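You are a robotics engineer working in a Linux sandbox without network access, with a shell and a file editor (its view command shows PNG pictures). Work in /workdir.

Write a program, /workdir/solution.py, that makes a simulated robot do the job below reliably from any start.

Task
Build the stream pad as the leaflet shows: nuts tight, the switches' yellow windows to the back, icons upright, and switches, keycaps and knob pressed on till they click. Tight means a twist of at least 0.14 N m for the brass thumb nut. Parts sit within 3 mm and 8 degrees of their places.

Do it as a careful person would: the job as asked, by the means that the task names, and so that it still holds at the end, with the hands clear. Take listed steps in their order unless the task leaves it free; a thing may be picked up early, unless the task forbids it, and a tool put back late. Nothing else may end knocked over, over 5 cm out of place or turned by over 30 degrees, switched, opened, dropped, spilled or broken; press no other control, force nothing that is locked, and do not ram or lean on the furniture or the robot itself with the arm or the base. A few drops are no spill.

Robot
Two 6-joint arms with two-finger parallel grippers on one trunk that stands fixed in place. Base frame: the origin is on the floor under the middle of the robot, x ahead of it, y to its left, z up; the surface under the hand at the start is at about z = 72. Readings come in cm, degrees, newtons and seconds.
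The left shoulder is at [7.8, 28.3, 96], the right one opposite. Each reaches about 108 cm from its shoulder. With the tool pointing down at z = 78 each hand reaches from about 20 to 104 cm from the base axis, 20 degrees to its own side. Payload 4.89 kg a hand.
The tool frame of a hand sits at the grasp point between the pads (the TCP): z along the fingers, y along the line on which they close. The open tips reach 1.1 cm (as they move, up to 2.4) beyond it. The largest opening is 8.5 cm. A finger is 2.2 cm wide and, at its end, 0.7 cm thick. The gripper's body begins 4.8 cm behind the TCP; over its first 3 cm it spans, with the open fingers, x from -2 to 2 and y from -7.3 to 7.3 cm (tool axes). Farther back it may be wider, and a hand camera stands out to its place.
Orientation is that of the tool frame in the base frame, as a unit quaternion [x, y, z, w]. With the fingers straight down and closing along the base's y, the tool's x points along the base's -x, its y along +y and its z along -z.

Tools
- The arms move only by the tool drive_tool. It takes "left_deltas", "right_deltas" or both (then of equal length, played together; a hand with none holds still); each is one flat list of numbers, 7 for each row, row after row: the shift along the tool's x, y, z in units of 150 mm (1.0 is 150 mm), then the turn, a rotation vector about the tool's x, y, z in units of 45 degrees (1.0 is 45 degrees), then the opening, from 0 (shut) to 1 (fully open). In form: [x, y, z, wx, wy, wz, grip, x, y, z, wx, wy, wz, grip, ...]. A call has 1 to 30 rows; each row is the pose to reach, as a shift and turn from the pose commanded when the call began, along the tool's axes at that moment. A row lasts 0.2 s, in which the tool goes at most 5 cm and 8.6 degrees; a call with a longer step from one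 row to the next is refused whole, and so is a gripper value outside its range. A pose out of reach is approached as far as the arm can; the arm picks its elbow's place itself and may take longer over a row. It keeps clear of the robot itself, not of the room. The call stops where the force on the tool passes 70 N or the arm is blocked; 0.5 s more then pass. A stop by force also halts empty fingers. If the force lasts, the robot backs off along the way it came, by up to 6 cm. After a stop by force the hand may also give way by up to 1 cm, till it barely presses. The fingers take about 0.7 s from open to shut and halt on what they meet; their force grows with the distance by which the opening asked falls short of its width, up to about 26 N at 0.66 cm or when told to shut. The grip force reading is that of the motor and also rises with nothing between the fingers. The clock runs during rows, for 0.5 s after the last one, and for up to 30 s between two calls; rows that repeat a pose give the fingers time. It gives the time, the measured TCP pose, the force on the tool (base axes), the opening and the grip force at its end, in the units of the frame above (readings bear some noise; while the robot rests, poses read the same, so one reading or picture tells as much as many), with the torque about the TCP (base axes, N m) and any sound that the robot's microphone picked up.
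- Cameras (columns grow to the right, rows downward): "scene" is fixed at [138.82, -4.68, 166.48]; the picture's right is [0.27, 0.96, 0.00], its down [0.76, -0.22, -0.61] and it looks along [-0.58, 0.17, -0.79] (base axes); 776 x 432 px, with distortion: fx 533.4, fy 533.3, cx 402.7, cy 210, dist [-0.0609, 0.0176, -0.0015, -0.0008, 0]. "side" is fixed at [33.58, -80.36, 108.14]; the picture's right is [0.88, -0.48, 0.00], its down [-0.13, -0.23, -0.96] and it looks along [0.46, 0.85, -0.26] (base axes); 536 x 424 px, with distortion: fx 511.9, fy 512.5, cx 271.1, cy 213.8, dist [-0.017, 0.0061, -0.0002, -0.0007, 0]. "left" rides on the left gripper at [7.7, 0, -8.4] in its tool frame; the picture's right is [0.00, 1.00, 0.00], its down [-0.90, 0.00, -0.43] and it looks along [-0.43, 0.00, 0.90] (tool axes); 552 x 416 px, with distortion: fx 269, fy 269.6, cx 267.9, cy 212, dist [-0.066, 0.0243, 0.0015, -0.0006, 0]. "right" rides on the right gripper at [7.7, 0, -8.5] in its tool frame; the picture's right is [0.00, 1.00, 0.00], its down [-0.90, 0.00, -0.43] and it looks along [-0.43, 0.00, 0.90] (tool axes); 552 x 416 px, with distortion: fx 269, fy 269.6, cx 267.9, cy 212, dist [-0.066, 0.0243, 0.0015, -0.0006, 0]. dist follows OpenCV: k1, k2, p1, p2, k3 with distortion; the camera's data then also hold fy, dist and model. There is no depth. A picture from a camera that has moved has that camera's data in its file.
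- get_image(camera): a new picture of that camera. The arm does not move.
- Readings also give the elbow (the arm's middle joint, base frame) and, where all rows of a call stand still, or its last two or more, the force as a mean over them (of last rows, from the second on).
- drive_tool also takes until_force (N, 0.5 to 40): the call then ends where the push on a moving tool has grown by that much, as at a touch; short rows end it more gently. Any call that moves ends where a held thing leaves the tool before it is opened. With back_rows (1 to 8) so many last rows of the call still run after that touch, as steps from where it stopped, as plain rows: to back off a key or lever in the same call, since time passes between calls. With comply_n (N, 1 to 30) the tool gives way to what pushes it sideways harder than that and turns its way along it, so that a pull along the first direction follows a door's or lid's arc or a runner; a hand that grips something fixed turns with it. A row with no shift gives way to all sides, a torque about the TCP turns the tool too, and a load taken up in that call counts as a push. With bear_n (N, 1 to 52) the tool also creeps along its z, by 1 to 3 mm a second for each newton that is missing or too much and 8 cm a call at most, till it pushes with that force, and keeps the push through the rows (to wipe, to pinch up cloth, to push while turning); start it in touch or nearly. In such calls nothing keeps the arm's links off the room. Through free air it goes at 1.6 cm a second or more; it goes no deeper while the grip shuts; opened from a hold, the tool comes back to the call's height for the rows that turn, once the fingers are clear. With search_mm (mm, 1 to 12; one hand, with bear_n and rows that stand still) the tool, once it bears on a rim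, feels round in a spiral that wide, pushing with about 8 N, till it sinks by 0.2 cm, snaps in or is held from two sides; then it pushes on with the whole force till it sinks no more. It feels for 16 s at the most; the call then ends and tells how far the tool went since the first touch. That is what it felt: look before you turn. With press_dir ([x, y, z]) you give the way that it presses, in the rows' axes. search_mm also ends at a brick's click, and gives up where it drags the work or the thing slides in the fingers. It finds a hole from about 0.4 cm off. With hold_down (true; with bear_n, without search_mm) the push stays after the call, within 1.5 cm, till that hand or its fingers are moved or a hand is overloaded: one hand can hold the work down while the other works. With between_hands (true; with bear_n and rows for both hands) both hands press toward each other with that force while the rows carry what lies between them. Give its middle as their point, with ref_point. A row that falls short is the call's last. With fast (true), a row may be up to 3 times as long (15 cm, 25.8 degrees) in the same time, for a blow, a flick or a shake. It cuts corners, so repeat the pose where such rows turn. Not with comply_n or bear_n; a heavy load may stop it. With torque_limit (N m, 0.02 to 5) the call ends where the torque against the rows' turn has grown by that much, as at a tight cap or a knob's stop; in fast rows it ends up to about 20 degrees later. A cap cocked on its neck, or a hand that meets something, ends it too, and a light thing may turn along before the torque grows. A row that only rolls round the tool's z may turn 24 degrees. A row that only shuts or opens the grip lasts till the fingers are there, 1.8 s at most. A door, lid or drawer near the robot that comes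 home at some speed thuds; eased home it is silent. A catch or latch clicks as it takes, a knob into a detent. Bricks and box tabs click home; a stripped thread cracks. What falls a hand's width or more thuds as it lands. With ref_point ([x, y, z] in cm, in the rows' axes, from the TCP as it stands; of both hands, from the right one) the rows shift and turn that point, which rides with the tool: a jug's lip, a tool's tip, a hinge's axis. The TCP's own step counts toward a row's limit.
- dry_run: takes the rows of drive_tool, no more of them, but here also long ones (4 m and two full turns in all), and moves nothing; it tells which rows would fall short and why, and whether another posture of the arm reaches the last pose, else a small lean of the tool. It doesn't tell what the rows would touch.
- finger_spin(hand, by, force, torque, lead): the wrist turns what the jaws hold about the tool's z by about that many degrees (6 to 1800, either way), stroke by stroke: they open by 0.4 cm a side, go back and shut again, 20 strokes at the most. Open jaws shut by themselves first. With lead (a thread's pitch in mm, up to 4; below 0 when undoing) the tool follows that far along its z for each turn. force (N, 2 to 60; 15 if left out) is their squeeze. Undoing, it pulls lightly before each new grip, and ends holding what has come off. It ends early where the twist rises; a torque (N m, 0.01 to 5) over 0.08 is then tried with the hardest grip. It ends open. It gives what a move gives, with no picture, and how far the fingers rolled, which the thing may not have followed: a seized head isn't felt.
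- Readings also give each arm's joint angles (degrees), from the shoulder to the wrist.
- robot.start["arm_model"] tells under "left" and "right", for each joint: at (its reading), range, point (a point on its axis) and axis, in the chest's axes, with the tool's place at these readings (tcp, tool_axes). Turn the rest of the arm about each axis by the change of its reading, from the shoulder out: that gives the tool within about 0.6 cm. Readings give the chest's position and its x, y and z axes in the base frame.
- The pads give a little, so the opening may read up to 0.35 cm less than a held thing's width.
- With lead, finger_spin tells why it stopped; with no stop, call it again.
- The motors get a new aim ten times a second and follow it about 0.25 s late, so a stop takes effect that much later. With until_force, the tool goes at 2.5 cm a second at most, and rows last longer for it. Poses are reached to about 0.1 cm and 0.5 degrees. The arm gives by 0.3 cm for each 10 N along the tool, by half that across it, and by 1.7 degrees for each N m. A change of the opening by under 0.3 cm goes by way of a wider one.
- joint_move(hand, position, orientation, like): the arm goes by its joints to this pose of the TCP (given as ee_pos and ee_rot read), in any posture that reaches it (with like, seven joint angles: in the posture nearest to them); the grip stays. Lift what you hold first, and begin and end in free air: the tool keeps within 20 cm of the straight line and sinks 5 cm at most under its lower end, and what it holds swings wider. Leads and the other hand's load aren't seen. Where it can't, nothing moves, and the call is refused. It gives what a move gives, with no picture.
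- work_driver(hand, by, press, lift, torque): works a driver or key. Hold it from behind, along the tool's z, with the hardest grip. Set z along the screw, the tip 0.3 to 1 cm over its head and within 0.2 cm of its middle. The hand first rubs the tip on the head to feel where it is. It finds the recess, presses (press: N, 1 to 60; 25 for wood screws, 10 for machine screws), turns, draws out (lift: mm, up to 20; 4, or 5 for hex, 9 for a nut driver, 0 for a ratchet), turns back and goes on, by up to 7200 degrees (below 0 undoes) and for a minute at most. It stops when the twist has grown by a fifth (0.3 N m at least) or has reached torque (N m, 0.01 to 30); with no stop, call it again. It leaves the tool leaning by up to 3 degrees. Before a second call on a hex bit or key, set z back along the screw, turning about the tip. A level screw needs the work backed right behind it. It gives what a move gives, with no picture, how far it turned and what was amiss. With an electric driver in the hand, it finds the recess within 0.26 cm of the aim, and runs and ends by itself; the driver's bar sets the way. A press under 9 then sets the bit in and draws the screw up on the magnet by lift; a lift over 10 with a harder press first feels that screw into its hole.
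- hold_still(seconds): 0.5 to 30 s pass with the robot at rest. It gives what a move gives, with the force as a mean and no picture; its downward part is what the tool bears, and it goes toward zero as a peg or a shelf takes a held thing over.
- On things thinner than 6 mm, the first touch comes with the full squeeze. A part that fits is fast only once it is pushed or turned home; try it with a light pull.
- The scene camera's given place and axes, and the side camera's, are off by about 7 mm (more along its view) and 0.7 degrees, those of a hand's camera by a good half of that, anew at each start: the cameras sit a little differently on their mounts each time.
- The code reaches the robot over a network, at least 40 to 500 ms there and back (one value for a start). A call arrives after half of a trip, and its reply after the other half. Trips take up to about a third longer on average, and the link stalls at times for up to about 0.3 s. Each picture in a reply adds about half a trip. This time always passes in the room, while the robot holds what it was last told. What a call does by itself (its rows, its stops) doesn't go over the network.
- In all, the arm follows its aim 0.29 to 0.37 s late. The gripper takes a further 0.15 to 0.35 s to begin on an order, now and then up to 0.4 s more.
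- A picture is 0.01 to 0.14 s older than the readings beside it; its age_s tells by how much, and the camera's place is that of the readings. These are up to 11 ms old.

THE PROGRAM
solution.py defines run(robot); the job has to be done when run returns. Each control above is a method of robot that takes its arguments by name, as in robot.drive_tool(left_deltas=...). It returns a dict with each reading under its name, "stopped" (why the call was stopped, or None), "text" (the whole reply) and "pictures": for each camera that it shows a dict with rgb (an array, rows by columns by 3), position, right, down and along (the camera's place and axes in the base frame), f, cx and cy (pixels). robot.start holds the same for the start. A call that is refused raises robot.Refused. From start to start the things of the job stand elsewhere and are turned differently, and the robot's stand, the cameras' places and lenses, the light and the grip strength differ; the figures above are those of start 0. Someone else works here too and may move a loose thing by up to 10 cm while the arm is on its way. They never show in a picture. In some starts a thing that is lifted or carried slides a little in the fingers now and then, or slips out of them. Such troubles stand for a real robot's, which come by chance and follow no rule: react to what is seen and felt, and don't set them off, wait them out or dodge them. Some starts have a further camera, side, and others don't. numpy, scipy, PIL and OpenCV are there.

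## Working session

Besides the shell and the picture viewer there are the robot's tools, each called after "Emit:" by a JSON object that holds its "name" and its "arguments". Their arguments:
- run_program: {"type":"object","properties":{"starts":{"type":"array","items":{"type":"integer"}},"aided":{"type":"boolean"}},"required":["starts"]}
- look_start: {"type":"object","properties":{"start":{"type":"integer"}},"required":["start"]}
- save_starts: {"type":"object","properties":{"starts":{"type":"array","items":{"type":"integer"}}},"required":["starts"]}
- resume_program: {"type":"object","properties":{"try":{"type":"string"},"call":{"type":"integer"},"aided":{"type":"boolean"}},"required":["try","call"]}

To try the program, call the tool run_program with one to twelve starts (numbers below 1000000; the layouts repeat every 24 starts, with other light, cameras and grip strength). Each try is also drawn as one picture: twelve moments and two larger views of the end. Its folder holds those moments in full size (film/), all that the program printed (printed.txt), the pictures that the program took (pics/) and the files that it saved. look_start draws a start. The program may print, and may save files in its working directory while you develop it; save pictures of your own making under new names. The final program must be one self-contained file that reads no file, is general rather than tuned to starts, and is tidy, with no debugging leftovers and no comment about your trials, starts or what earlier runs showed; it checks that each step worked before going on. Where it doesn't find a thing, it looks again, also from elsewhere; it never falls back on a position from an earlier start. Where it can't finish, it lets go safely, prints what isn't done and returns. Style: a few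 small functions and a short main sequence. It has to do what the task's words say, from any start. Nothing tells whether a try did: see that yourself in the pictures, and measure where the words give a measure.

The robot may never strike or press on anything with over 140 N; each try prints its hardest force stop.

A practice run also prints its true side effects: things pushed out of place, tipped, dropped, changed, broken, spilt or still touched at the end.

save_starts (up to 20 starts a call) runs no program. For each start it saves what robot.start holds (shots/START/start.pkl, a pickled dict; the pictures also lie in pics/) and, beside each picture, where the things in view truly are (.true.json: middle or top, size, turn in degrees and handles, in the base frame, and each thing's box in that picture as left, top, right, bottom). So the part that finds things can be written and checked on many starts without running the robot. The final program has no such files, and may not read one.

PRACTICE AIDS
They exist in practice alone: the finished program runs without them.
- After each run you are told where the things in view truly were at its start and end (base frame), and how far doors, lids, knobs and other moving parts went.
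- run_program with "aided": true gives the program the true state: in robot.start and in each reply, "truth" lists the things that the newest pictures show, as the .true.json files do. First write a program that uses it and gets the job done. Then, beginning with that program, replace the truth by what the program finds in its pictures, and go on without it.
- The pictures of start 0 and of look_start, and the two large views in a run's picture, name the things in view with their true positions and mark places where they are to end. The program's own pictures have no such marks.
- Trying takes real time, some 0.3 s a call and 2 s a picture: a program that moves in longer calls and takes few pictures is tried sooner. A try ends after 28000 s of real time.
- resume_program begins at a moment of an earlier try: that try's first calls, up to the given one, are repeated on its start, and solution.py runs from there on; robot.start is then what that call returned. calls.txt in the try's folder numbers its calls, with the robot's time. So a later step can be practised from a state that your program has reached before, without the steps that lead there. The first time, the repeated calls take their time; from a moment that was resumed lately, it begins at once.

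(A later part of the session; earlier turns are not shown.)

```bash
cd /workdir && cat src/h_bench.py src/i_grasp.py
```

```text
# ---------------------------------------------------------------- the workbench

# Where things belong on the work board, and its fittings as (x, y, half length, half width, height).
BERTHS = {CASE: (-4.5, 0), HOLDER: (5.5, -30), TRAY: (-4, -52), CIRCUIT: (-9, 28), FOAM: (0, 28), PLATE: (9, 28)}
FITTINGS = [(0, 22.85, 13, 0.45, 1.0), (0, 33.15, 13, 0.45, 1.0), (29, 43, 11.3, 22.5, 33)]
TRAVEL_HEIGHT = 10
STACK_HEIGHT = sum(layer.thickness for layer in LAYERS)
# How far above the case's top each part's foot is when it is home.
SEAT_HEIGHTS = {"nut": 0.65, "switch": 0.16, "knob": 0.9, **dict.fromkeys(ICONS, 1.37)}


def gripper_spheres(opening):
    """The hand as spheres (x, y, z, radius) in the tool's frame."""
    tip = tip_reach(opening)
    fingers = [(x, side * (opening / 2 + y), tip - back, 0)
               for back, thickness in ((0, 0.7), (0.7, 0.8), (1.5, 1.0), (2.5, 1.5), (4.5, 2.8))
               for x in (-1.1, -0.55, 0, 0.55, 1.1) for y in (0, thickness) for side in (-1, 1)]
    body = [(0, y, -6.8, 2.4) for y in (-5.2, -2, 2, 5.2)]
    return np.array(fingers + body + [(*LENS_PLACE, 2.4), (0, 0, -12, 4.8), (0, 0, -18, 5), (0, 0, -25, 7)])


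def clearance(boxes, spheres, place, axes):
    """The least gap between the posed spheres and the boxes, each (x, y, yaw, half x, half y, rounding, top)."""
    centres = place + spheres[:, :3] @ axes.T
    x, y, yaw, half_x, half_y, rounding, top = boxes.T[:, :, None]
    local = (centres[:, 0] - x + 1j * (centres[:, 1] - y)) * np.exp(-1j * np.radians(yaw))
    dx, dy, above = abs(local.real) - half_x, abs(local.imag) - half_y, centres[:, 2] - top
    beside = np.hypot(np.maximum(dx, 0), np.maximum(dy, 0)) + np.minimum(np.maximum(dx, dy), 0) - rounding
    gaps = np.hypot(np.maximum(beside, 0), np.maximum(above, 0)) + np.minimum(np.maximum(beside, above), 0)
    return (gaps - spheres[:, 3]).min()


def box_on(pose, x, y, half_x, half_y, height):
    return (*(pose[0] + pose[1] @ (x, y, 0))[:2], heading(pose[1]), half_x, half_y, 0, pose[0][2] + height)


class Bench:
    """The two hands and all that they know of the things on the table."""

    def __init__(self, robot):
        self.left, self.right = self.hands = Hand(robot, "left"), Hand(robot, "right")
        self.poses, self.loose, self.fitted, self.layers, self.busy = {}, [], [], [], None

    @property
    def level(self):
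        """The height of the work board's top."""
        return self.poses[BOARD][0][2] if self.poses else 72.9

    def berth(self, slab):
        place, axes = self.poses[BOARD]
        return place + axes @ (*BERTHS[slab], slab.rise), axes

    def fixtures(self, without=None):
        rows = [(0, 0, 0, 999, 999, 0, self.level - BOARD.thickness)]
        rows += [box_on(pose, 0, 0, *slab.half, abs(pose[1][2, :2]) @ slab.half) for slab, pose in self.poses.items()
                 if slab is not without]
        return np.array(rows + [box_on(self.poses[BOARD], *fitting) for fitting in FITTINGS if self.poses])

    def seat(self, kind, spot):
        """A part as it is to sit on the pad."""
        place, axes = self.poses[CASE]
        return Part(kind, place + axes @ (*spot, SEAT_HEIGHTS[kind] + SHAPES[kind].height / 2), axes)

    def boxes(self, without=None):
        rows = [part.box for part in self.loose + [self.seat(*job) for job in self.fitted] if part is not without]
        if CASE in self.poses:
            rows += [box_on(self.poses[CASE], *pin, 0.3, 0.3, 2.05) for pin in STUDS + KEYS[:len(self.layers) > 0]]
        return np.r_[self.fixtures(without), np.reshape(rows, (-1, 7))]

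    def floor(self, place):
        """The height of what lies under a point."""
        return max(box[6] for box in self.fixtures() if clearance(box[None], np.zeros((1, 4)), place * (1, 1, 0), DOWN) < 0)

    def park(self, hand):
        if hand.aim[0][2] < self.level + TRAVEL_HEIGHT:
            hand.move(np.r_[hand.aim[0][:2], self.level + TRAVEL_HEIGHT], brisk=True)
        hand.move(np.r_[56, hand.base[1] * 1.2, self.level + 25], DOWN, brisk=True)

    def go(self, hand, place, axes):
        """Take a hand to a pose, just high enough over what is in the way. The other hand makes room first."""
        if self.busy is not hand:
            self.park(self.left if hand is self.right else self.right)
            self.busy = hand
        spheres, boxes = np.r_[gripper_spheres(hand.opening), np.reshape(hand.load, (-1, 4))], self.boxes()
        for height in self.level + np.array([0, 6.5, 8, TRAVEL_HEIGHT]):
            start, end = (np.r_[p[:2], max(p[2], height)] for p in (hand.aim[0], place))
            if all(clearance(boxes, spheres, *pose) > 0.9 for pose in hand.line((start, hand.aim[1]), (end, axes), 1)):
                break
        for pose in ((start, hand.aim[1]), (end, axes), (place, axes)):
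            if np.linalg.norm(hand.aim[0] - pose[0]) > 0.01 or not np.allclose(hand.aim[1], pose[1]):
                hand.move(*pose, brisk=not len(hand.load))

    def within_reach(self, hand, place, axes):
        raised = np.r_[place[:2], max(place[2], self.level + TRAVEL_HEIGHT)]
        return hand.reaches(place, axes) and hand.reaches(raised, axes)

    def viewpoint(self, hand, target, yaw, pitch=0, distance=16.5):
        """A free pose that shows the target, turned by about yaw from the arm's heading; it leans out if it must."""
        outward = unit((target - hand.base) * (1, 1, 0))
        spheres, boxes = gripper_spheres(FULL_OPENING), self.boxes()
        for lean, more in itertools.product((0, 12, 24, 36, 48), (0, 2.5, 5)):
            turned = np.degrees(np.arctan2(outward[1], outward[0])) + np.clip(yaw * (1 + lean / 30), -140, 140)
            pose = aim_camera(target, turn(lean * np.cross(outward, Z)) @ tool_axes(turned, pitch), distance + more)
            if self.within_reach(hand, *pose) and clearance(boxes, spheres, *pose) > 1.3:
                return pose
        return None

    def views(self, hand, target, angles, distance=16.5):
        """Pictures of a point from each (yaw, pitch) that the hand can take up."""
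        hand.opening, views = FULL_OPENING, []
        for yaw, pitch in angles:
            pose = self.viewpoint(hand, target, yaw, pitch, distance)
            if pose:
                self.go(hand, *pose)
                views.append(hand.look())
        if not views:
            raise Trouble("no view of that place")
        return views

    def nearer_hand(self, place):
        return min(self.hands, key=lambda hand: np.linalg.norm(place - hand.base) - 4 * (hand is self.busy))

    def scan(self, x=80, pitch=-LENS_TILT):
        """Pictures from above, in a row along the table."""
        views = []
        for hand, side, stops in ((self.right, -1, (-7, -21, -35, -49)), (self.left, 1, (0, 14, 28, 42, 56))):
            hand.opening = FULL_OPENING
            for y in stops:
                pose = aim_camera(np.array([x, y + (x - 80) * 0.7, self.level]), tool_axes(90 * side, pitch), 26)
                if self.within_reach(hand, *pose):
                    self.go(hand, *pose)
                    views.append(hand.look())
        return views

    def calibrate(self, hand, slab):
        angles = [(-135, 10), (-80, -35), (-25, 8), (25, -30), (80, 10), (135, -25)]
        for _ in range(2):
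            miss, pose = fit_mount(self.views(hand, self.poses[slab][0], angles, 20), slab, self.poses[slab])
            if miss < 0.4:
                self.poses[slab] = pose
                return
            hand.mount[:] = 0
        raise Trouble(f"the {hand.name} camera's views don't agree")

    def set_up(self):
        """Find the board and the things on it, and make both cameras exact."""
        views = self.scan()
        self.poses[BOARD] = spot(views, BOARD, np.array([80, 5, self.level]), (30, 58), 0.3)[1]
        self.poses.update({slab: self.berth(slab) for slab in BERTHS})
        self.calibrate(self.left, PLATE)
        self.calibrate(self.right, HOLDER)
        level = np.mean([self.poses[slab][0][2] - slab.rise for slab in (PLATE, HOLDER)])
        self.poses[BOARD] = refine(views, BOARD, (np.r_[self.poses[BOARD][0][:2], level], self.poses[BOARD][1]))[1]
        self.poses.update({slab: self.berth(slab) for slab in BERTHS})
        self.take_stock(views)

    def take_stock(self, views):
        """List the loose parts that the views show."""
        seen = []
        for view in views:
            for place in blobs(view, self.level + 0.4):
                height, eye = self.floor(place) + 0.7, view.pose[0]
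                if height < self.level + 1.8:
                    seen.append(recognise([view], place + (place - eye) * (height - place[2]) / (place - eye)[2], (X, Y)))
        self.loose = []
        for part in sorted(filter(None, seen), key=lambda part: -part.score):
            if all(other.distance(part.place) > 1.5 for other in self.loose):
                self.loose.append(part)

    def examine(self, guess):
        """Look at a listed part and its neighbours from close by. Returns what truly lies there."""
        hand = self.nearer_hand(guess.place)
        views = self.views(hand, guess.place, [(-55, 0), (55, 0)][::1 if hand.posture(*hand.aim)[2] > 0 else -1])
        for old in [part for part in self.loose if part.distance(guess.place) < 4.5]:
            self.loose.remove(old)
            part = recognise(views, old.place)
            if part and all(map(part.shows_in, views)) and all(p.distance(part.place) > 1 for p in self.loose):
                self.loose.append(self.straightened(part, views))
        return next((part for part in self.loose if part.distance(guess.place) < 1.3), None)

    def straightened(self, part, views):
        """The part standing upright on what is under it, if the views bear that out; else as it is."""
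        middle = np.r_[part.place[:2], self.floor(part.place) + part.shape.height / 2]
        score, place, axes = fit_upright([Sight(view, middle) for view in views], part.shape, middle)
        upright = score > (0.75 if part.tilt < 9 else 0.93) * part.score and abs(place[2] - part.place[2]) < 0.5
        return Part(part.kind, place, axes, part.score) if upright else part

    def find(self, kind):
        """A loose part of that kind, measured from close by. If none is listed, the table is searched anew."""
        for attempt, x in enumerate((None, 80, 70, 88, 60)):
            if x:
                self.take_stock(self.scan(x))
            guesses = [part for part in self.loose if part.kind == kind or attempt == 2]
            for guess in sorted(guesses, key=lambda part: (part.kind != kind, -part.score)):
                part = self.examine(guess) if guess in self.loose or guess.kind == kind else None
                if part and part.kind == kind:
                    return part
        raise Failure(f"no {kind} is to be seen")

    def locate(self, slab):
        """Measure a slab where it was last known. If it isn't there, search round that place from higher up."""
        last = pose = self.poses[slab]
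        for distance in (26, 34, 42, None):
            views = self.views(self.left, pose[0], [(-70, -12), (70, -12)], 19)
            share, pose = max((fit_slab(views, slab, pose, (reach, 3, 1.5)) for reach in (4, 9)), key=lambda fit: fit[0])
            log("! locate", round(share, 2), pose[0], turn_vector(pose[1]))
            if share > 0.45:
                self.poses[slab] = pose
                return pose
            if distance:
                views = self.views(self.left, last[0], [(-20, -12), (-100, -12), (60, -12)], distance)
                share, pose = search_slab(views, slab, last[0], self.level)
                log("! searched", round(share, 2), pose[0], turn_vector(pose[1]))
        raise Failure("a piece of the pad isn't to be seen")

    def track_pad(self, views):
        """Follow the pad, which a push may shift, by the rims of the plate, its holes and what is on it."""
        rims = {tuple(hole[:2]): hole for hole in KEY_HOLES[1:]}
        for kind, spot in self.fitted:
            half, height, _ = SHAPES[kind].rims[0]
            rims[tuple(spot)] = *spot, SEAT_HEIGHTS[kind] + height - STACK_HEIGHT, half, not SHAPES[kind].square
        place, axes = self.poses[CASE]
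        pad = Slab((*PLATE.half * 2, 0), 0, PLATE.colour, rims.values())
        fits = [refine(views, pad, (place + STACK_HEIGHT * Z, axes), reaches=(reach, 2.5, 1.5)) for reach in (3, 6, 12)]
        share, (top, axes) = max(fits, key=lambda fit: fit[0])
        log("! pad", round(share, 2), top - place, round(heading(axes), 2))
        if share < 0.2:
            raise Trouble("the pad isn't where it was")
        self.poses[CASE] = top - STACK_HEIGHT * Z, axes


# ---------------------------------------------------------------- taking things up

# How far above a part's foot the fingertips hold it for fitting.
GRIP_HEIGHTS = {"nut": 0.55, "switch": 0.74, "knob": 1.1, **dict.fromkeys(ICONS, 0.55)}


class Grasp:
    """A hand's hold on a thing: the thing's pose in the tool's frame, and the opening with which to reach for it."""

    def __init__(self, hand, offset, axes, opening):
        self.hand, self.offset, self.axes, self.opening = hand, np.array(offset, float), axes, opening

    def tool_for(self, place, axes):
        tool = axes @ self.axes.T
        return place - tool @ self.offset, tool

    def held_at(self, place, axes):
        return place + axes @ self.offset, axes @ self.axes


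def room(bench, grasp, pose, boxes, opening):
    """The gap that the hand leaves to all else when it holds the thing at a pose; far below zero out of reach."""
    tool = grasp.tool_for(*pose)
    return clearance(boxes, gripper_spheres(opening), *tool) if bench.within_reach(grasp.hand, *tool) else -9


def closings(part):
    """Yields the ways to close on a part: the tool's yaw, the part's axes once squeezed, and its width till then."""
    if part.shape.square:
        normals = np.r_[part.axes.T[:2], -part.axes.T[:2]]
    else:
        level = unit(np.cross(Z, part.axes[:, 2]) + 0.01 * X)
        normals = turn(np.outer(np.arange(0, 360, 30 if part.tilt < 15 else 180), Z)) @ level
    for normal in normals:
        across = unit(normal * (1, 1, 0))
        if angle_between(normal, across) < 46:
            width = 2 * abs(part.shape.points @ part.axes.T @ across).max()
            yield np.degrees(np.arctan2(-across[0], across[1])), turn(swing(normal, across)) @ part.axes, width


def fitting_grasp(bench, part, seat):
    """The best grasp from straight above with which one hand can take the part to its seat, if there is one."""
    boxes, best = bench.boxes(part), (0, None)
    depth = tip_reach(1.7) + GRIP_HEIGHTS[part.kind] - part.shape.height / 2
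    asides = (0, -0.3, 0.3) if part.shape.square else (0,)
    goals = [seat.axes] if part.shape.square else seat.axes @ turn(np.outer(np.arange(0, 360, 45), Z))
    for hand, (yaw, axes, width), aside, gap in itertools.product(bench.hands, closings(part), asides, (1.3, 0.5)):
        grasp = Grasp(hand, (aside, 0, depth), tool_axes(yaw).T @ axes, width + gap)
        here = room(bench, grasp, (part.place, axes), boxes, grasp.opening)
        for goal in goals if here > 0.12 else ():
            there = room(bench, grasp, (seat.place, goal), boxes, width - 0.2)
            rolls = [abs(hand.posture(*grasp.tool_for(*pose))[2]) for pose in ((part.place, axes), (seat.place, goal))]
            worth = 3 + min(here, 0.4) + 3 * min(there, 0.3) + 0.3 * gap - 2 * abs(aside) - sum(rolls) / 700
            worth += 0.3 * (hand is bench.busy)
            if there > -0.3 and worth > best[0]:
                best = worth, (grasp, axes, goal)
    return best[1]


def righting_grasps(bench, part):
    """Yields grasps that may lean, each with its worth, the part's axes in it and the tool's pitch for setting down."""
    boxes = bench.boxes(part)
    boxes = boxes[np.hypot(*(boxes[:, :2] - part.place[:2]).T) < 25 + np.hypot(*boxes[:, 3:5].T)]
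    for hand, (yaw, axes, width), pitch in itertools.product(bench.hands, closings(part), range(-56, 33, 8)):
        tool, (ahead, _, up) = tool_axes(yaw, pitch), turn(-yaw * Z) @ axes[:, 2]
        lean = np.degrees(np.arctan2(ahead, up))
        end_pitch = np.clip(pitch + lean, -58, 34)
        left = abs(pitch + lean - end_pitch)
        if not bench.within_reach(hand, part.place - 2.4 * tool[:, 2], tool):
            continue
        for aside, cover, gap in itertools.product((0, -0.35, 0.35, -0.7, 0.7), (0.35, 0.1, -0.15), (1.0, 0.4)):
            grasp = Grasp(hand, (aside, 0, tip_reach(1.7) - cover), tool.T @ axes, width + gap)
            here = room(bench, grasp, (part.place, axes), boxes, grasp.opening)
            end_tool = tool_axes(0, end_pitch)
            foot = (part.shape.points @ grasp.axes.T + grasp.offset) @ end_tool[2]
            drop = max(foot.min() - (gripper_spheres(width)[:, :3] @ end_tool[2]).min(), 0)
            worth = 8 * min(here, 0.2) + 0.4 * gap + 1.5 * cover - 0.7 * abs(aside) - 4 * drop - width
            if here > -0.3:
                yield worth - left / 12 - (abs(pitch) + abs(end_pitch)) / 150, grasp, axes, end_pitch


def pick_up(bench, grasp, pose, still_there, widths):
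    """Close the hand on the thing at that pose and lift it. The grasp is corrected for where the tool came to rest."""
    hand, (place, axes) = grasp.hand, grasp.tool_for(*pose)
    hand.opening = grasp.opening
    bench.go(hand, place + 3 * Z, axes)
    hand.move(place + 1.8 * Z)
    if not still_there(hand.look()):
        raise Trouble("it has been moved")
    hand.settle(place + 1.8 * Z, axes, 0.1)
    if hand.feel(place + 0.1 * Z - hand.pose[0], 4, 0.3):
        hand.move(hand.aim[0] + 0.1 * Z)
        if hand.pose[0][2] > place[2] + 0.75:
            hand.move(place + 3 * Z)
            raise Trouble("the fingers met something on the way down")
    else:
        hand.settle(place, axes, 0.07)
    hand.grip(0)
    grasp.offset = hand.pose[1].T @ (pose[0] - hand.pose[0]) * (1, 0, 1)
    if not widths[0] < hand.width < widths[1]:
        hand.let_go(1, 3)
        raise Trouble("the grip missed")
    hand.move(place + 2.5 * Z)


def take_part(bench, part, grasp, axes):
    bench.loose.remove(part)
    try:
        pick_up(bench, grasp, (part.place, axes), part.shows_in, (0.9, 2.6))
    except Trouble:
        bench.loose.append(part)
        raise
    grasp.hand.load = [(*grasp.offset, 1.1)]


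def clear_spot(bench, part, grasp, pitch):
    """A pose for the held part on a free patch of the board that both hands can reach, with the tool at that pitch."""
    boxes, (middle, board_axes), options = bench.boxes(), bench.poses[BOARD], []
    for x, y, yaw in itertools.product(range(-11, 12, 3), range(-24, 19, 3), range(-135, 136, 45)):
        axes = tool_axes(yaw, pitch) @ grasp.axes
        place = middle + board_axes @ (x, y, -(part.shape.points @ axes[2]).min())
        free = clearance(boxes[boxes[:, 6] > bench.level + 0.1], np.zeros((1, 4)), place, DOWN)
        if free > 3 and all(bench.within_reach(hand, place + 2 * Z, DOWN) for hand in (grasp.hand, bench.left)):
            gap = room(bench, grasp, (place + 0.8 * Z, axes), boxes, 4)
            roll = abs(grasp.hand.posture(*grasp.tool_for(place, axes))[2])
            way = np.linalg.norm(place - grasp.hand.aim[0])
            options.append((min(free, 6) + 5 * min(gap, 0.3) - way / 20 - roll / 200, place, axes))
    return max(options, key=lambda option: option[0])[1:]


def set_down(bench, part, grasp, pitch=0):
    """Put the held part on a free patch of the board."""
    hand, pose = grasp.hand, clear_spot(bench, part, grasp, pitch)
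    place, axes = grasp.tool_for(*pose)
    bench.go(hand, place + 2.5 * Z, axes)
    if hand.width > 0.5:
        hand.move(place + 1.0 * Z)
        hand.feel(-1.6 * Z, 2, 0.12)
        bench.loose.append(Part(part.kind, *pose, score=9))
    hand.let_go(1.5, 3)


def bring_in(bench, part):
    """Move a part that lies tipped, hemmed in or far off to where it can be taken from straight above."""
    _, grasp, axes, pitch = max(righting_grasps(bench, part), key=lambda option: option[0], default=[None] * 4)
    if grasp is None:
        bench.loose.remove(part)
        raise Trouble(f"no way to grip the {part.kind}")
    log("! bring in", grasp.hand.name, grasp.offset, grasp.opening, "tool z", grasp.tool_for(part.place, axes)[1][:, 2], "end", pitch)
    take_part(bench, part, grasp, axes)
    set_down(bench, part, grasp, pitch)


def fetch(bench, kind, spot):
    """Take up a part of that kind, upright and ready for its seat. Returns it, the grasp and its turn on the seat."""
    for _ in range(6):
        part, seat = bench.find(kind), bench.seat(kind, spot)
        log("! found", kind, part.place, "tilt %.0f yaw %.0f score %.1f" % (part.tilt, heading(part.axes), part.score))
        plan = fitting_grasp(bench, part, seat) if part.tilt < 1 else None
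        if plan:
            take_part(bench, part, *plan[:2])
            return part, plan[0], seat.axes.T @ plan[2]
        bring_in(bench, part)
    raise Trouble(f"the {kind} won't stand upright")
```

```bash
cd /workdir && cat src/j_steps.py src/k_main.py && cat dbg.py mk.sh last.sh && cat lib.py
```

```text
# ---------------------------------------------------------------- the steps of the leaflet

def stacked(bench, slab):
    """The pose of the next layer on the pad."""
    place, axes = bench.poses[CASE]
    return place + sum(layer.thickness for layer in bench.layers + [slab]) * Z, axes


def layer_grasp(bench, slab):
    """A grasp across a layer, as near its middle as there is room, with the fingertips a little below it."""
    pose, boxes, options = bench.poses[slab], bench.boxes(slab), []
    for aside, below, opening in itertools.product((0, 2, -2, 4, -4, 5.5, -5.5), (0.3, 0.15, 0), (7, 6.1)):
        grasp = Grasp(bench.left, (aside, 0, tip_reach(5.4) - slab.thickness - below), tool_axes(90).T, opening)
        gap = room(bench, grasp, pose, boxes, opening)
        options.append((5 * min(gap, 0.3) + 2 * below + 0.2 * opening - 0.15 * abs(aside), grasp))
    return max(options, key=lambda option: option[0])[1]


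def lower_layer(bench, slab, grasp):
    """Lower the held layer over the studs. Returns whether it went."""
    hand = grasp.hand
    for _ in range(3):
        place, axes = grasp.tool_for(*stacked(bench, slab))
        bench.go(hand, place + 3.5 * Z, axes)
        view = hand.look()
        (place, axes), tool = grasp.held_at(*view.tool), view.tool[1]
        fits = [refine([view], slab, (place + shift * tool[:, 0], axes), tool.T, tool.T[1:], (8, 3, 1.5)) for shift in (0, -0.6, 0.6)]
        share, held = max(fits, key=lambda fit: fit[0])
        log("! in hand", round(share, 2), tool.T @ (held[0] - place), turn_vector(held[1] @ axes.T))
        if share < 0.3:
            return False
        grasp.offset, grasp.axes = tool.T @ (held[0] - view.tool[0]), tool.T @ held[1]
        place, axes = grasp.tool_for(*stacked(bench, slab))
        hand.settle(place + 2.3 * Z, axes)
        hand.feel(-2.5 * Z, 5)
        log("! height", hand.pose[0] - place)
        if hand.pose[0][2] > place[2] + 0.8:
            hand.search()
            log("! height", hand.pose[0] - place)
        if hand.pose[0][2] < place[2] + 0.8:
            return True
    return False


def lay(bench, slab):
    """Put a layer on the pad and see that it lies flat there."""
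    if not bench.layers:
        bench.locate(CASE)
    pose, grasp = bench.locate(slab), layer_grasp(bench, slab)
    hand = grasp.hand
    pick_up(bench, grasp, pose, lambda view: refine([view], slab, pose, reaches=(2,))[0] > 0.15, (4.6, 5.8))
    del bench.poses[slab]
    hand.load = [(x + grasp.offset[0], y, grasp.offset[2], 0.4) for x in range(-8, 9, 2) for y in (-2.5, 0, 2.5)]
    try:
        if not lower_layer(bench, slab, grasp):
            place, axes = grasp.tool_for(*bench.berth(slab))
            bench.go(hand, place + 1.5 * Z, axes)
            hand.feel(-2 * Z, 3)
    finally:
        bench.poses[slab] = grasp.held_at(*hand.pose)
        hand.let_go(1.4, 4)
    (place, axes), home = bench.locate(slab), stacked(bench, slab)[0]
    if np.linalg.norm((place - home)[:2]) > 1.5 or abs(place[2] - home[2]) > 0.25 or angle_between(axes[:, 2], Z) > 2.5:
        if bench.layers:
            bench.locate(bench.layers[-1])
        raise Trouble("the layer doesn't lie flat on the pad")
    bench.poses[CASE] = np.r_[place[:2], bench.poses[CASE][0][2]], turn(heading(axes) * Z)
    bench.layers.append(slab)


def check_hold(grasp, part, view):
    """Measure how the part sits between the fingers. Returns the corrected grasp."""
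    (place, axes), tool = grasp.held_at(*view.tool), view.tool[1]
    starts = place + np.outer(ticks(0.95, 0.3), tool[:, 0]), np.tile(axes, (7, 1, 1))
    scores, places, turns = climb([Sight(view, place, shaded=True)], part.shape, *starts,
                                  np.geomspace(0.12, 0.015, 12), tool.T[:2], tool.T[1:2])
    shift, lean = tool.T @ (places[0] - place), angle_between(turns[0][:, 2], axes[:, 2])
    log("! hold", scores[0], shift, round(lean), grasp.offset)
    keep("hold", kind=part.kind, expected=(place, axes), seen=(places[0], turns[0]))
    if np.linalg.norm(shift) > 0.25 or lean > 12:
        raise Trouble("it has slid in the fingers")
    return Grasp(grasp.hand, grasp.offset + shift, grasp.axes, grasp.opening)


def lower_onto(bench, part, grasp, spot, spin, free, home):
    """Lower the held part to within home of its seat, which it first meets from free above it."""
    hand = grasp.hand
    for attempt in range(4):
        seat = bench.seat(part.kind, spot)
        place, axes = grasp.tool_for(seat.place, seat.axes @ spin)
        bench.go(hand, place + (free + 1.6) * Z, axes)
        if hand.width < 0.5:
            raise Trouble("it has slipped out of the fingers")
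        view = hand.look()
        bench.track_pad([view])
        seat = bench.seat(part.kind, spot)
        place, axes = check_hold(grasp, part, view).tool_for(seat.place, seat.axes @ spin)
        hand.settle(place + (free + 0.25) * Z, axes)
        heard = len(hand.sounds)
        hand.feel(-(free + 0.7) * Z, 3, 0.1)
        log("! height", hand.pose[0] - place, hand.sounds[heard:])
        if "snap" not in hand.sounds[heard:] and (hand.pose[0][2] > place[2] + home or part.kind != "nut"):
            hand.search()
            log("! searched", hand.pose[0] - place, hand.sounds[heard:])
        if "snap" in hand.sounds[heard:] or part.kind == "nut" and hand.pose[0][2] < place[2] + home:
            return
    raise Trouble("it won't go in")


def fit(bench, kind, spot):
    """Fetch a part and fit it at a spot of the pad."""
    part, grasp, spin = fetch(bench, kind, spot)
    hand = grasp.hand
    try:
        lower_onto(bench, part, grasp, spot, spin, *APPROACHES[kind])
    except Trouble as trouble:
        log("! trouble while holding:", trouble)
        set_down(bench, part, grasp)
        raise
    if kind == "nut":
        tighten(bench, hand, spot)
    hand.let_go(0.4, 3)
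    bench.fitted.append((kind, spot))


def tighten(bench, hand, spot):
    hand.grip(hand.width + 1)
    hand.settle(bench.seat("nut", spot).place + (tip_reach(2.2) + 0.3) * Z, hand.aim[1])
    for _ in range(3):
        hand.reply = hand.robot.finger_spin(hand=hand.name, by=1200, lead=0.8, torque=0.2)
        hand.aim = hand.pose
        if "rose to the torque" in hand.reply["text"]:
            return
    raise Failure("the nut doesn't get tight")


APPROACHES = {"nut": (1.4, 0.95), "switch": (0.5, 0.2), "knob": (1.0, 0.2), **dict.fromkeys(ICONS, (0.4, 0.1))}


def persist(step, *arguments):
    for _ in range(5):
        try:
            return step(*arguments)
        except Trouble as trouble:
            log("! TROUBLE", trouble)
    raise Failure("too many troubles")


def build(bench):
    for slab in LAYERS[len(bench.layers):]:
        checkpoint(bench)
        persist(lay, bench, slab)
    jobs = [("nut", stud) for stud in STUDS] + [("switch", key) for key in KEYS[1:]]
    jobs += list(zip(ICONS, KEYS[1:])) + [("knob", KEYS[0])]
    for kind, spot in jobs[len(bench.fitted):]:
        log("! =====", kind, spot)
        checkpoint(bench)
        persist(fit, bench, kind, spot)
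    bench.views(bench.busy, bench.poses[CASE][0] + 2 * Z, [(-55, 0), (55, 0)])
    for hand in bench.hands:
        bench.park(hand)


def run(robot):
    bench = Bench(robot)
    restore(bench) or bench.set_up()
    keep('state',mounts={h.name:h.mount.copy() for h in bench.hands})
    build(bench)


# ==== development harness
import pickle as _pickle, time as _time, traceback as _tb
np.set_printoptions(suppress=True,precision=2,linewidth=220)
_F=open('log.txt','w'); _LOG=[]; _T0=_time.time()
def log(*a): print(*a,file=_F,flush=True)
def keep(tag,**k): _LOG.append(dict(tag=tag,**k))
class Spy:
    def __init__(s,robot):
        s._r=robot; s.start=robot.start; s.Refused=robot.Refused; s.last=robot.start; s.n=0; s.truth=robot.start.get('truth'); s.w={}
        if 'arm_model' not in s.start or 'left_ee_pos' not in s.start:
            s.start={**robot.hold_still(seconds=.5),'arm_model':robot.start.get('arm_model') or _ARM}
    def __getattr__(s,name):
        def call(**k):
            r=getattr(s._r,name)(**k); s.n+=1
            if name=='get_image':
                s.truth=r.get('truth')
                keep('pic',n=s.n,cam=k['camera'],pic=r['pictures'][k['camera']],truth=s.truth,r={a:b for a,b in s.last.items() if a not in('pictures','truth','text')}); log(s.n,'pic',k['camera'])
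            elif name!='dry_run':
                s.last=r
                h=k.get('hand') or ('left' if 'left_deltas' in k else 'right')
                extra=[l[:130] for l in r['text'].split('\n') if not l.startswith(('t:','left_','right_','chest')) and 'joints allow' not in l and 'changed by as much' not in l]
                opts={a:b for a,b in k.items() if not a.endswith('deltas') and a not in('fast','hand')}
                F=np.array(r[h+'_contact_force']); w=r[h+'_grip_width']
                mark='!' if extra or opts or r['stopped'] or np.linalg.norm(F)>3 or abs(w-s.w.get(h,w))>.05 else ' '
                s.w[h]=w
                log(s.n,mark,h[0],'t%.0f'%r['t'],opts or '',np.array(r[h+'_ee_pos']),'F',F,'w',w,'STOP' if r['stopped'] else '',*extra)
            return r
        return call
def truth(robot,name,near,cam='scene'):
    if cam: robot.get_image(camera=cam); _LOG.pop()
    ts=robot.truth['things'] if isinstance(robot.truth,dict) else robot.truth
    t=min((t for t in ts if name in t['name']),key=lambda t:np.linalg.norm(np.array(t['centre'][:2])-near[:2]))
    log('! TRUTH',name,t['centre'],t['yaw'],t['tilt'],t['foot_top_z'])
    return t
_run=run
def run(robot):
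    try: _run(Spy(robot))
    except Exception:
        log('! '+_tb.format_exc()); print(_tb.format_exc()[-600:])
    finally:
        log('! wall %.0f cpu %.0f'%(_time.time()-_T0,_time.process_time())); _pickle.dump(_LOG,open('log.pkl','wb'))
def checkpoint(b):
    names={globals()[n]:n for n in 'BOARD CASE HOLDER TRAY CIRCUIT FOAM PLATE'.split()}
    keep('check',n=b.left.robot.n,poses={names[s]:p for s,p in b.poses.items()},loose=[(p.kind,p.place,p.axes,p.score) for p in b.loose],fitted=list(b.fitted),layers=[names[s] for s in b.layers],
         hands={h.name:dict(mount=h.mount.copy(),bias=h.bias,biases=list(h.biases),aim=h.aim,opening=h.opening) for h in b.hands},busy=b.busy.name)
    log('! checkpoint',b.left.robot.n)
def restore(b):
    if not _RESUME: return False
    c=[l for l in _pickle.load(open('/workdir/runs/%s/log.pkl'%_RESUME[0],'rb')) if l['tag']=='check' and l['n']==_RESUME[1]][0] if isinstance(_RESUME,tuple) else _pickle.loads(_RESUME)
    b.poses={globals()[n]:p for n,p in c['poses'].items()}; b.loose=[Part(*p) for p in c['loose']]; b.fitted=c['fitted']; b.layers=[globals()[n] for n in c['layers']]
    for h in b.hands: h.__dict__.update(c['hands'][h.name])
    b.busy=getattr(b,c['busy']); b.left.robot.n=c['n']
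    return True
#!/bin/bash
# usage: mk.sh [experiment.py] [rundir call] -> solution.py with the development harness
cd /workdir
python3 - "$2" "$3" > tmp/arm.py <<'P'
import pickle,sys
print('_ARM=',pickle.load(open('shots/0/start.pkl','rb'))['arm_model'])
print('_RESUME=',pickle.dumps([l for l in pickle.load(open('runs/%s/log.pkl'%sys.argv[1],'rb')) if l['tag']=='check' and l['n']==int(sys.argv[2])][0]) if sys.argv[1] else None)
P
cat src/*.py ${1:-e0.py} tmp/arm.py dbg.py > solution.py; python3 -m py_compile solution.py; python3 -m pyflakes solution.py 2>/dev/null | grep undefined; date
#!/bin/bash
# last.sh dir [width] : main log lines;  add "v" as third argument for the moves too
cd /workdir; d=${1:-$(ls -d runs/* | tail -1)}; echo $d $(date +%H:%M)
if [ "$3" = v ]; then grep -a '!' $d/log.txt; else grep -a '^!\|^ *File\|Error\|Failure\|heard: [^s]\|left the tool\|blocked' $d/log.txt; fi | cut -c1-${2:-130}
import glob,pickle,sys,time
exec(''.join(open(f).read() for f in sorted(glob.glob('/workdir/src/*.py'))))
from tools import sheet
np.set_printoptions(suppress=True,precision=2,linewidth=200)
def load(d):
    L=pickle.load(open(d+'/log.pkl','rb')); M={'left':np.zeros(6),'right':np.zeros(6),'scene':np.zeros(6)}
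    for l in L:
        if 'pic' in l: l['v']=View(l['pic'],M[l['cam']])
    for l in L:
        if l['tag']=='state':
            for h in l['mounts']: M[h][:]=l['mounts'][h]
    return L
def bgr(a): return np.clip(a,0,255).astype(np.uint8)[...,::-1].copy()
MAN={3:dict(blue=(338,80),pink=(628,199),purple=(449,288),knob=(490,258)),4:dict(blue=(570,131),pink=(395,196),purple=(449,354),knob=(438,203)),5:dict(purple=(540,113),pink=(541,157),blue=(737,129),knob=(600,340)),13:dict(purple=(359,152),blue=(247,264),pink=(544,310),knob=(461,278)),15:dict(pink=(475,57),purple=(232,307),blue=(552,265),knob=(391,91)),20:dict(blue=(305,218),pink=(490,194),purple=(565,292),knob=(571,117))}
def things(L):
    T={}
    for l in L:
        t=l.get('truth') or []
        for x in (t['things'] if isinstance(t,dict) else t): T[(x['name'],*np.round(x['centre'][:2]))]=x
    return list(T.values())
def kindof(n): return 'switch' if 'swap' in n else 'nut' if 'nut' in n else n.split()[0] if 'keycap' in n else n
PAL=dict(ink=(0,0,0),edge=(0,255,255),black=(0,0,0),white=(255,255,255),housing=(170,170,170),steel=(200,200,255),window=(255,220,0),stem=(255,0,0),brass=(200,150,0),red=(255,0,0),orange=(255,128,0),yellow=(255,255,0),green=(0,255,0),blue=(0,80,255),purple=(160,0,255),pink=(255,150,180))
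def draw(s,shape,p,R,k=1):
    a=np.clip(s.colours*120,0,255).astype(np.uint8); b=(a*.5+40).astype(np.uint8)
    t=unit((s.eye-p)@R); vis=(shape.normals@t>0)&shape.seen[np.argmax(DIRECTIONS@t)]
    q=(shape.points@R.T+p-s.eye)@s.axes; uv=((q[:,:2]*s.range/q[:,2:]+s.HALF)/s.PIXEL+.5).astype(int).clip(0,len(a)-1)
    for (u,v),m in zip(uv[vis],shape.material[vis]): b[v,u]=PAL[shape.materials[m]]
    e=s.evidence(shape).max(0); c=np.repeat(np.clip(e*127+128,0,255)[...,None],3,2)
    return bgr(np.concatenate([x[25:-25,25:-25] for x in (a,b,c)],1))
def tiltyaw(R): return angle_between(R[:,2],Z), wrap(heading(turn(-swing(Z,R[:,2]))@R)-90)
def close():
    return [(s,t,[View(p,m) for p,m in V]) for s,t,V in pickle.load(open('/workdir/tmp/close.pkl','rb'))]
def tr(l,name):
    t=l['truth']; t=t['things'] if isinstance(t,dict) else t
    return [x for x in t if name in x['name']]
```

```bash
cd /workdir && ./last.sh runs/017_start0 150 | head -80; ./last.sh runs/018_start0 150 | head -220; nproc; ls runs | tail -20
```

```text
runs/017_start0 23:57
! measure 0.64 [76.12  1.49 74.48] 0.38
! measure 0.94 [71.65 29.48 74.04] 0.08
! in hand 0.78 [-0.    0.03  0.  ] -0.015501050157408276
! height [-0.05 -0.06  0.28]
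! measure 0.64 [76.12  1.48 74.48] 0.38
! measure 0.79 [80.65 29.48 74.21] 0.01
! in hand 0.76 [0.   0.03 0.  ] 0.48230646918918957
! height [ 0.03 -0.05  1.57]
! in hand 0.45 [-0.   -0.01  0.  ] 0.5318344068900183
! height [ 0.03 -0.06  1.54]
! height [ 0.04 -0.01  0.18]
! measure 0.62 [76.14  1.48 74.48] 0.47
! measure 0.97 [89.63 29.47 74.03] 0.02
! in hand 0.8 [ 0.01  0.03 -0.  ] 0.45767460003112737
! height [ 0.03 -0.15  1.4 ]
! in hand 0.9 [ 0.  0. -0.] 0.434627266379671
! height [-0.01  0.02  0.23]
! ===== nut [0. 7.]
! checkpoint 140
! found nut [96.45 13.17 73.58] tilt 0 yaw 77 score 5.3
! bring in left [0.   0.   2.09] 3.199986997221868 tool z [ 0.12 -0.07 -0.99] end 8.0
! found nut [81.52 16.58 73.58] tilt 0 yaw 17 score 4.9
! pad 0.84 [0.05 0.03 0.  ] 0.53
! hold [4.02] [ 0.06  0.03 -0.  ] 5 [-0.   -0.    2.31]
! height [ 0.05 -0.05  1.17] []
! searched [-0.19 -0.22  0.36] []
! ===== nut [ 0. -7.]
! checkpoint 190
! found nut [89.07 18.47 73.58] tilt 0 yaw 144 score 4.8
! pad 0.62 [-0.06 -0.03  0.  ] 0.54
! hold [3.75] [ 0.02  0.02 -0.  ] 5 [-0.01  0.    2.3 ]
! height [-0.01 -0.02  0.72] []
! ===== switch [ 1.2 -1.2]
! checkpoint 219
! found switch [ 88.65 -38.39  72.78] tilt 0 yaw 103 score 2.3
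! pad 0.54 [ 0.02 -0.13  0.  ] 0.6
! hold [-0.72] [-0.02  0.01 -0.  ] 3 [ 0.01 -0.    2.4 ]
! trouble while holding: it has slid in the fingers
! TROUBLE it has slid in the fingers
! found switch [ 72.49 -13.59  73.68] tilt 0 yaw 0 score 2.1
! pad 0.54 [-0.03  0.23  0.  ] 0.58
! hold [-0.48] [-0.04  0.01 -0.  ] 5 [-0.04 -0.    2.44]
! trouble while holding: it has slid in the fingers
! TROUBLE it has slid in the fingers
! found switch [ 72.62 -13.41  73.68] tilt 0 yaw 1 score 2.1
! TROUBLE it has been moved
! found switch [ 72.62 -13.41  73.68] tilt 0 yaw 1 score 2.1
! pad 0.56 [ 0.02 -0.24  0.  ] 0.7
! hold [-0.67] [-0.02  0.01 -0.  ] 4 [ 0.   -0.    2.35]
! trouble while holding: it has slid in the fingers
! TROUBLE it has slid in the fingers
! found switch [ 72.59 -13.66  73.68] tilt 0 yaw -0 score 2.1
! TROUBLE it has been moved
! Traceback (most recent call last):
  File "solution.py", line 1213, in run
  File "solution.py", line 1169, in run
  File "solution.py", line 1155, in persist
    raise Failure("too many troubles")
<run_path>.Failure: too many troubles
! wall 1559 cpu 22
runs/018_start0 23:57
! ===== switch [ 1.2 -1.2]
! checkpoint 219
! found switch [ 88.67 -38.41  72.78] tilt 0 yaw 102 score 2.2
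! pad 0.53 [ 0.03 -0.06  0.64] 0.67
! hold 0.62355816 [-0.05  0.01  0.  ] 1 [0.   0.   2.39]
! height [ 0.03 -0.03 -0.01] ['snap']
! ===== switch [1.2 1.2]
! checkpoint 246
! found switch [ 63.57 -28.39  72.78] tilt 0 yaw -107 score 2.3
! bring in right [0.7  0.   2.09] 2.559999942779542 tool z [-0.13  0.04 -0.99] end 8.0
! found switch [ 69.76 -22.44  73.68] tilt 0 yaw 90 score 2.1
! pad 0.58 [-0.07 -0.04  0.64] 0.58
! hold 0.5506483 [-0.07 -0.02 -0.  ] 4 [-0.01  0.    2.38]
! height [ 0.04 -0.07  0.12] []
! searched [ 0.02 -0.1   0.01] ['snap']
! ===== switch [1.2 3.6]
! checkpoint 289
! found switch [ 92.97 -10.5   73.68] tilt 0 yaw -127 score 2.3
! bring in right [0.   0.   2.09] 2.5599999427795415 tool z [ 0.08  0.11 -0.99] end -8.0
! found switch [ 72.72 -13.46  73.68] tilt 0 yaw 0 score 2.1
! pad 0.67 [-0.01  0.03  0.64] 0.69
! hold 0.49186018 [-0.07  0.   -0.  ] 3 [-0.02  0.    2.35]
! height [-0.    0.09  0.14] []
! searched [0.02 0.07 0.01] ['snap']
! ===== switch [-1.2 -3.6]
! checkpoint 333
! found switch [94.37  2.7  73.68] tilt 0 yaw -92 score 2.2
! bring in left [0.   0.   2.09] 2.559999942779542 tool z [ 0.28 -0.01 -0.96] end -16.0
351 ! l t811  [88.52  1.99 78.14] F [0.  0.3 0.1] w 0.02 STOP stopped in row 1 (left hand): the held thing left the tool; the commanded pose is now th
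! TROUBLE left hand: stopped in row 1 (left hand): the held thing left the tool; the commanded pose is now the measured one
! found switch [ 98.88 -19.13  72.78] tilt 0 yaw 67 score 2.7
! bring in right [0.   0.   2.09] 2.559999942779542 tool z [ 0.25 -0.11 -0.96] end 16.0
! found switch [ 72.42 -13.29  73.68] tilt 0 yaw 90 score 2.1
! pad 0.65 [0.05 0.05 0.64] 0.36
! hold 0.4653222 [-0.04  0.01  0.  ] 0 [-0.05 -0.    2.41]
! height [-0.03 -0.03  0.38] []
! searched [-0.   -0.07  0.02] ['snap']
! ===== switch [-1.2 -1.2]
! checkpoint 399
! found switch [ 94.62 -33.    73.74] tilt 18 yaw 89 score 0.9
! bring in right [0.   0.   2.09] 2.6969561174744414 tool z [ 0.   -0.14 -0.99] end 0.6018960658469901
! TROUBLE it has been moved
! found switch [ 80.47 -24.91  73.68] tilt 0 yaw -127 score 1.6
! pad 0.54 [-0.01 -0.05  0.64] 0.26
! hold 0.31396103 [-0.07  0.01  0.  ] 0 [ 0.06 -0.    2.36]
! height [-0.02 -0.    0.19] []
! searched [-0.03  0.04  0.04] ['snap']
! ===== switch [-1.2  1.2]
! checkpoint 430
! found switch [ 94.16 -30.6   73.68] tilt 0 yaw -76 score 0.8
! pad 0.54 [-0.02  0.02  0.64] 0.33
! hold 0.2421122 [-0.35  0.02 -0.  ] 27 [0.04 0.   2.4 ]
! trouble while holding: it has slid in the fingers
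! TROUBLE it has slid in the fingers
! found switch [75.51 16.53 73.68] tilt 0 yaw -45 score 2.0
! pad 0.67 [-0.05  0.06  0.64] 0.38
! hold 0.3121911 [-0.04  0.04 -0.  ] 2 [ 0.03 -0.    2.43]
! height [ 0.04 -0.03  0.12] []
! searched [0.01 0.03 0.01] ['snap']
! ===== switch [-1.2  3.6]
! checkpoint 486
! found switch [89.61 -0.6  73.59] tilt 100 yaw 25 score 1.6
! bring in left [0.   0.   2.59] 2.6431940038067454 tool z [ 0.39  0.36 -0.85] end -58.0
! TROUBLE it has been moved
! found switch [89.59 -0.57 73.6 ] tilt 101 yaw 133 score 1.6
! bring in left [0.   0.   2.59] 2.6013962464780116 tool z [ 0.39  0.36 -0.85] end -58.0
! TROUBLE it has been moved
! found switch [89.59 -0.6  73.6 ] tilt 101 yaw 21 score 1.6
! bring in left [0.   0.   2.59] 2.665017189790202 tool z [ 0.4   0.35 -0.85] end -58.0
! TROUBLE it has been moved
! found switch [89.58 -0.58 73.6 ] tilt 100 yaw 133 score 1.6
! bring in left [0.   0.   2.59] 2.6120525894833273 tool z [ 0.39  0.36 -0.85] end -58.0
! found switch [87.65  1.75 73.68] tilt 0 yaw 86 score 2.1
! pad 0.54 [ 0.02 -0.01  0.64] 0.48
! hold 0.099696144 [ 0.02  0.02 -0.  ] 5 [-0.03  0.    2.33]
! height [-0.03  0.06  0.13] []
! searched [-0.02  0.05  0.01] ['snap']
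! ===== yellow [ 1.2 -1.2]
! checkpoint 570
! found yellow [66.76  6.27 73.36] tilt 0 yaw 170 score 3.0
! pad 0.55 [-0.04  0.02  0.64] 0.56
! hold 1.6005362 [ 0.02  0.02 -0.  ] 2 [ 0.06 -0.    2.51]
! height [-0.03 -0.04 -0.04] ['snap']
! ===== orange [1.2 1.2]
! checkpoint 594
! found orange [102.11  10.93  72.46] tilt 0 yaw -90 score 3.4
! bring in left [0.   0.   2.59] 2.799999952316284 tool z [ 0.41 -0.   -0.91] end -24.0
! found orange [81.5  16.48 73.36] tilt 0 yaw 91 score 3.4
! pad 0.59 [ 0.06 -0.01  0.64] 0.58
! hold 2.332724 [-0.    0.02  0.  ] 3 [0.   0.   2.57]
! height [-0.05  0.01  0.  ] ['snap']
! ===== red [1.2 3.6]
! checkpoint 641
! found red [ 71.07 -34.27  73.36] tilt 0 yaw 159 score 3.2
! pad 0.6 [-0.02 -0.03  0.64] 0.5
! hold 2.7968104 [-0.08 -0.    0.  ] 3 [-0.05 -0.    2.48]
! height [ 0.03  0.   -0.01] ['snap']
! ===== pink [-1.2 -3.6]
! checkpoint 669
! found pink [87.16 10.28 73.36] tilt 0 yaw 34 score 3.5
! pad 0.69 [-0.02  0.05  0.64] 0.45
! hold 3.1725836 [0.04 0.02 0.  ] 1 [0.01 0.   2.5 ]
! height [ 0.01  0.01 -0.03] ['snap']
! ===== purple [-1.2 -1.2]
! checkpoint 698
! found purple [66.45 12.18 73.36] tilt 0 yaw 18 score 3.3
! pad 0.62 [ 0.03 -0.01  0.64] 0.26
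! hold 2.4414115 [0.02 0.03 0.  ] 3 [0.11 0.   2.56]
! height [-0.02  0.04 -0.03] ['snap']
! ===== blue [-1.2  1.2]
! checkpoint 720
! found blue [85.28 -8.2  73.36] tilt 0 yaw 105 score 3.4
! pad 0.64 [ 0.02 -0.07  0.64] 0.29
! hold 2.507655 [-0.07 -0.02 -0.  ] 2 [-0.01 -0.    2.55]
! height [ 0.06  0.02 -0.03] ['snap']
! ===== green [-1.2  3.6]
! checkpoint 749
! found green [ 79.17 -17.99  73.36] tilt 0 yaw -126 score 3.4
! pad 0.66 [-0.01  0.03  0.64] 0.28
! hold 2.6199348 [-0.07 -0.    0.  ] 1 [ 0.05 -0.    2.51]
! height [-0.04  0.   -0.04] ['snap']
! ===== knob [ 1.2 -3.6]
! checkpoint 773
! found knob [ 92.86 -20.72  73.73] tilt 0 yaw 40 score 2.3
! pad 0.7 [-0.02  0.01  0.64] 0.49
! hold 0.98959166 [-0.23 -0.    0.  ] 8 [-0.03  0.    2.63]
! height [ 0.07 -0.09 -0.17] ['snap']
795 ! r t1421  [77.19 -2.16 78.8 ] F [ 0.5 -1.9  1.9] w 2.2  heard: pop
! wall 2582 cpu 34
2
015_start31
015_start33
015_start35
015_start37
015_start39
015_start40
015_start43
015_start44
015_start46
016_start27
016_start28
016_start31
016_start33
016_start35
016_start37
016_start39
016_start44
017_start0
017_start2
018_start0
```

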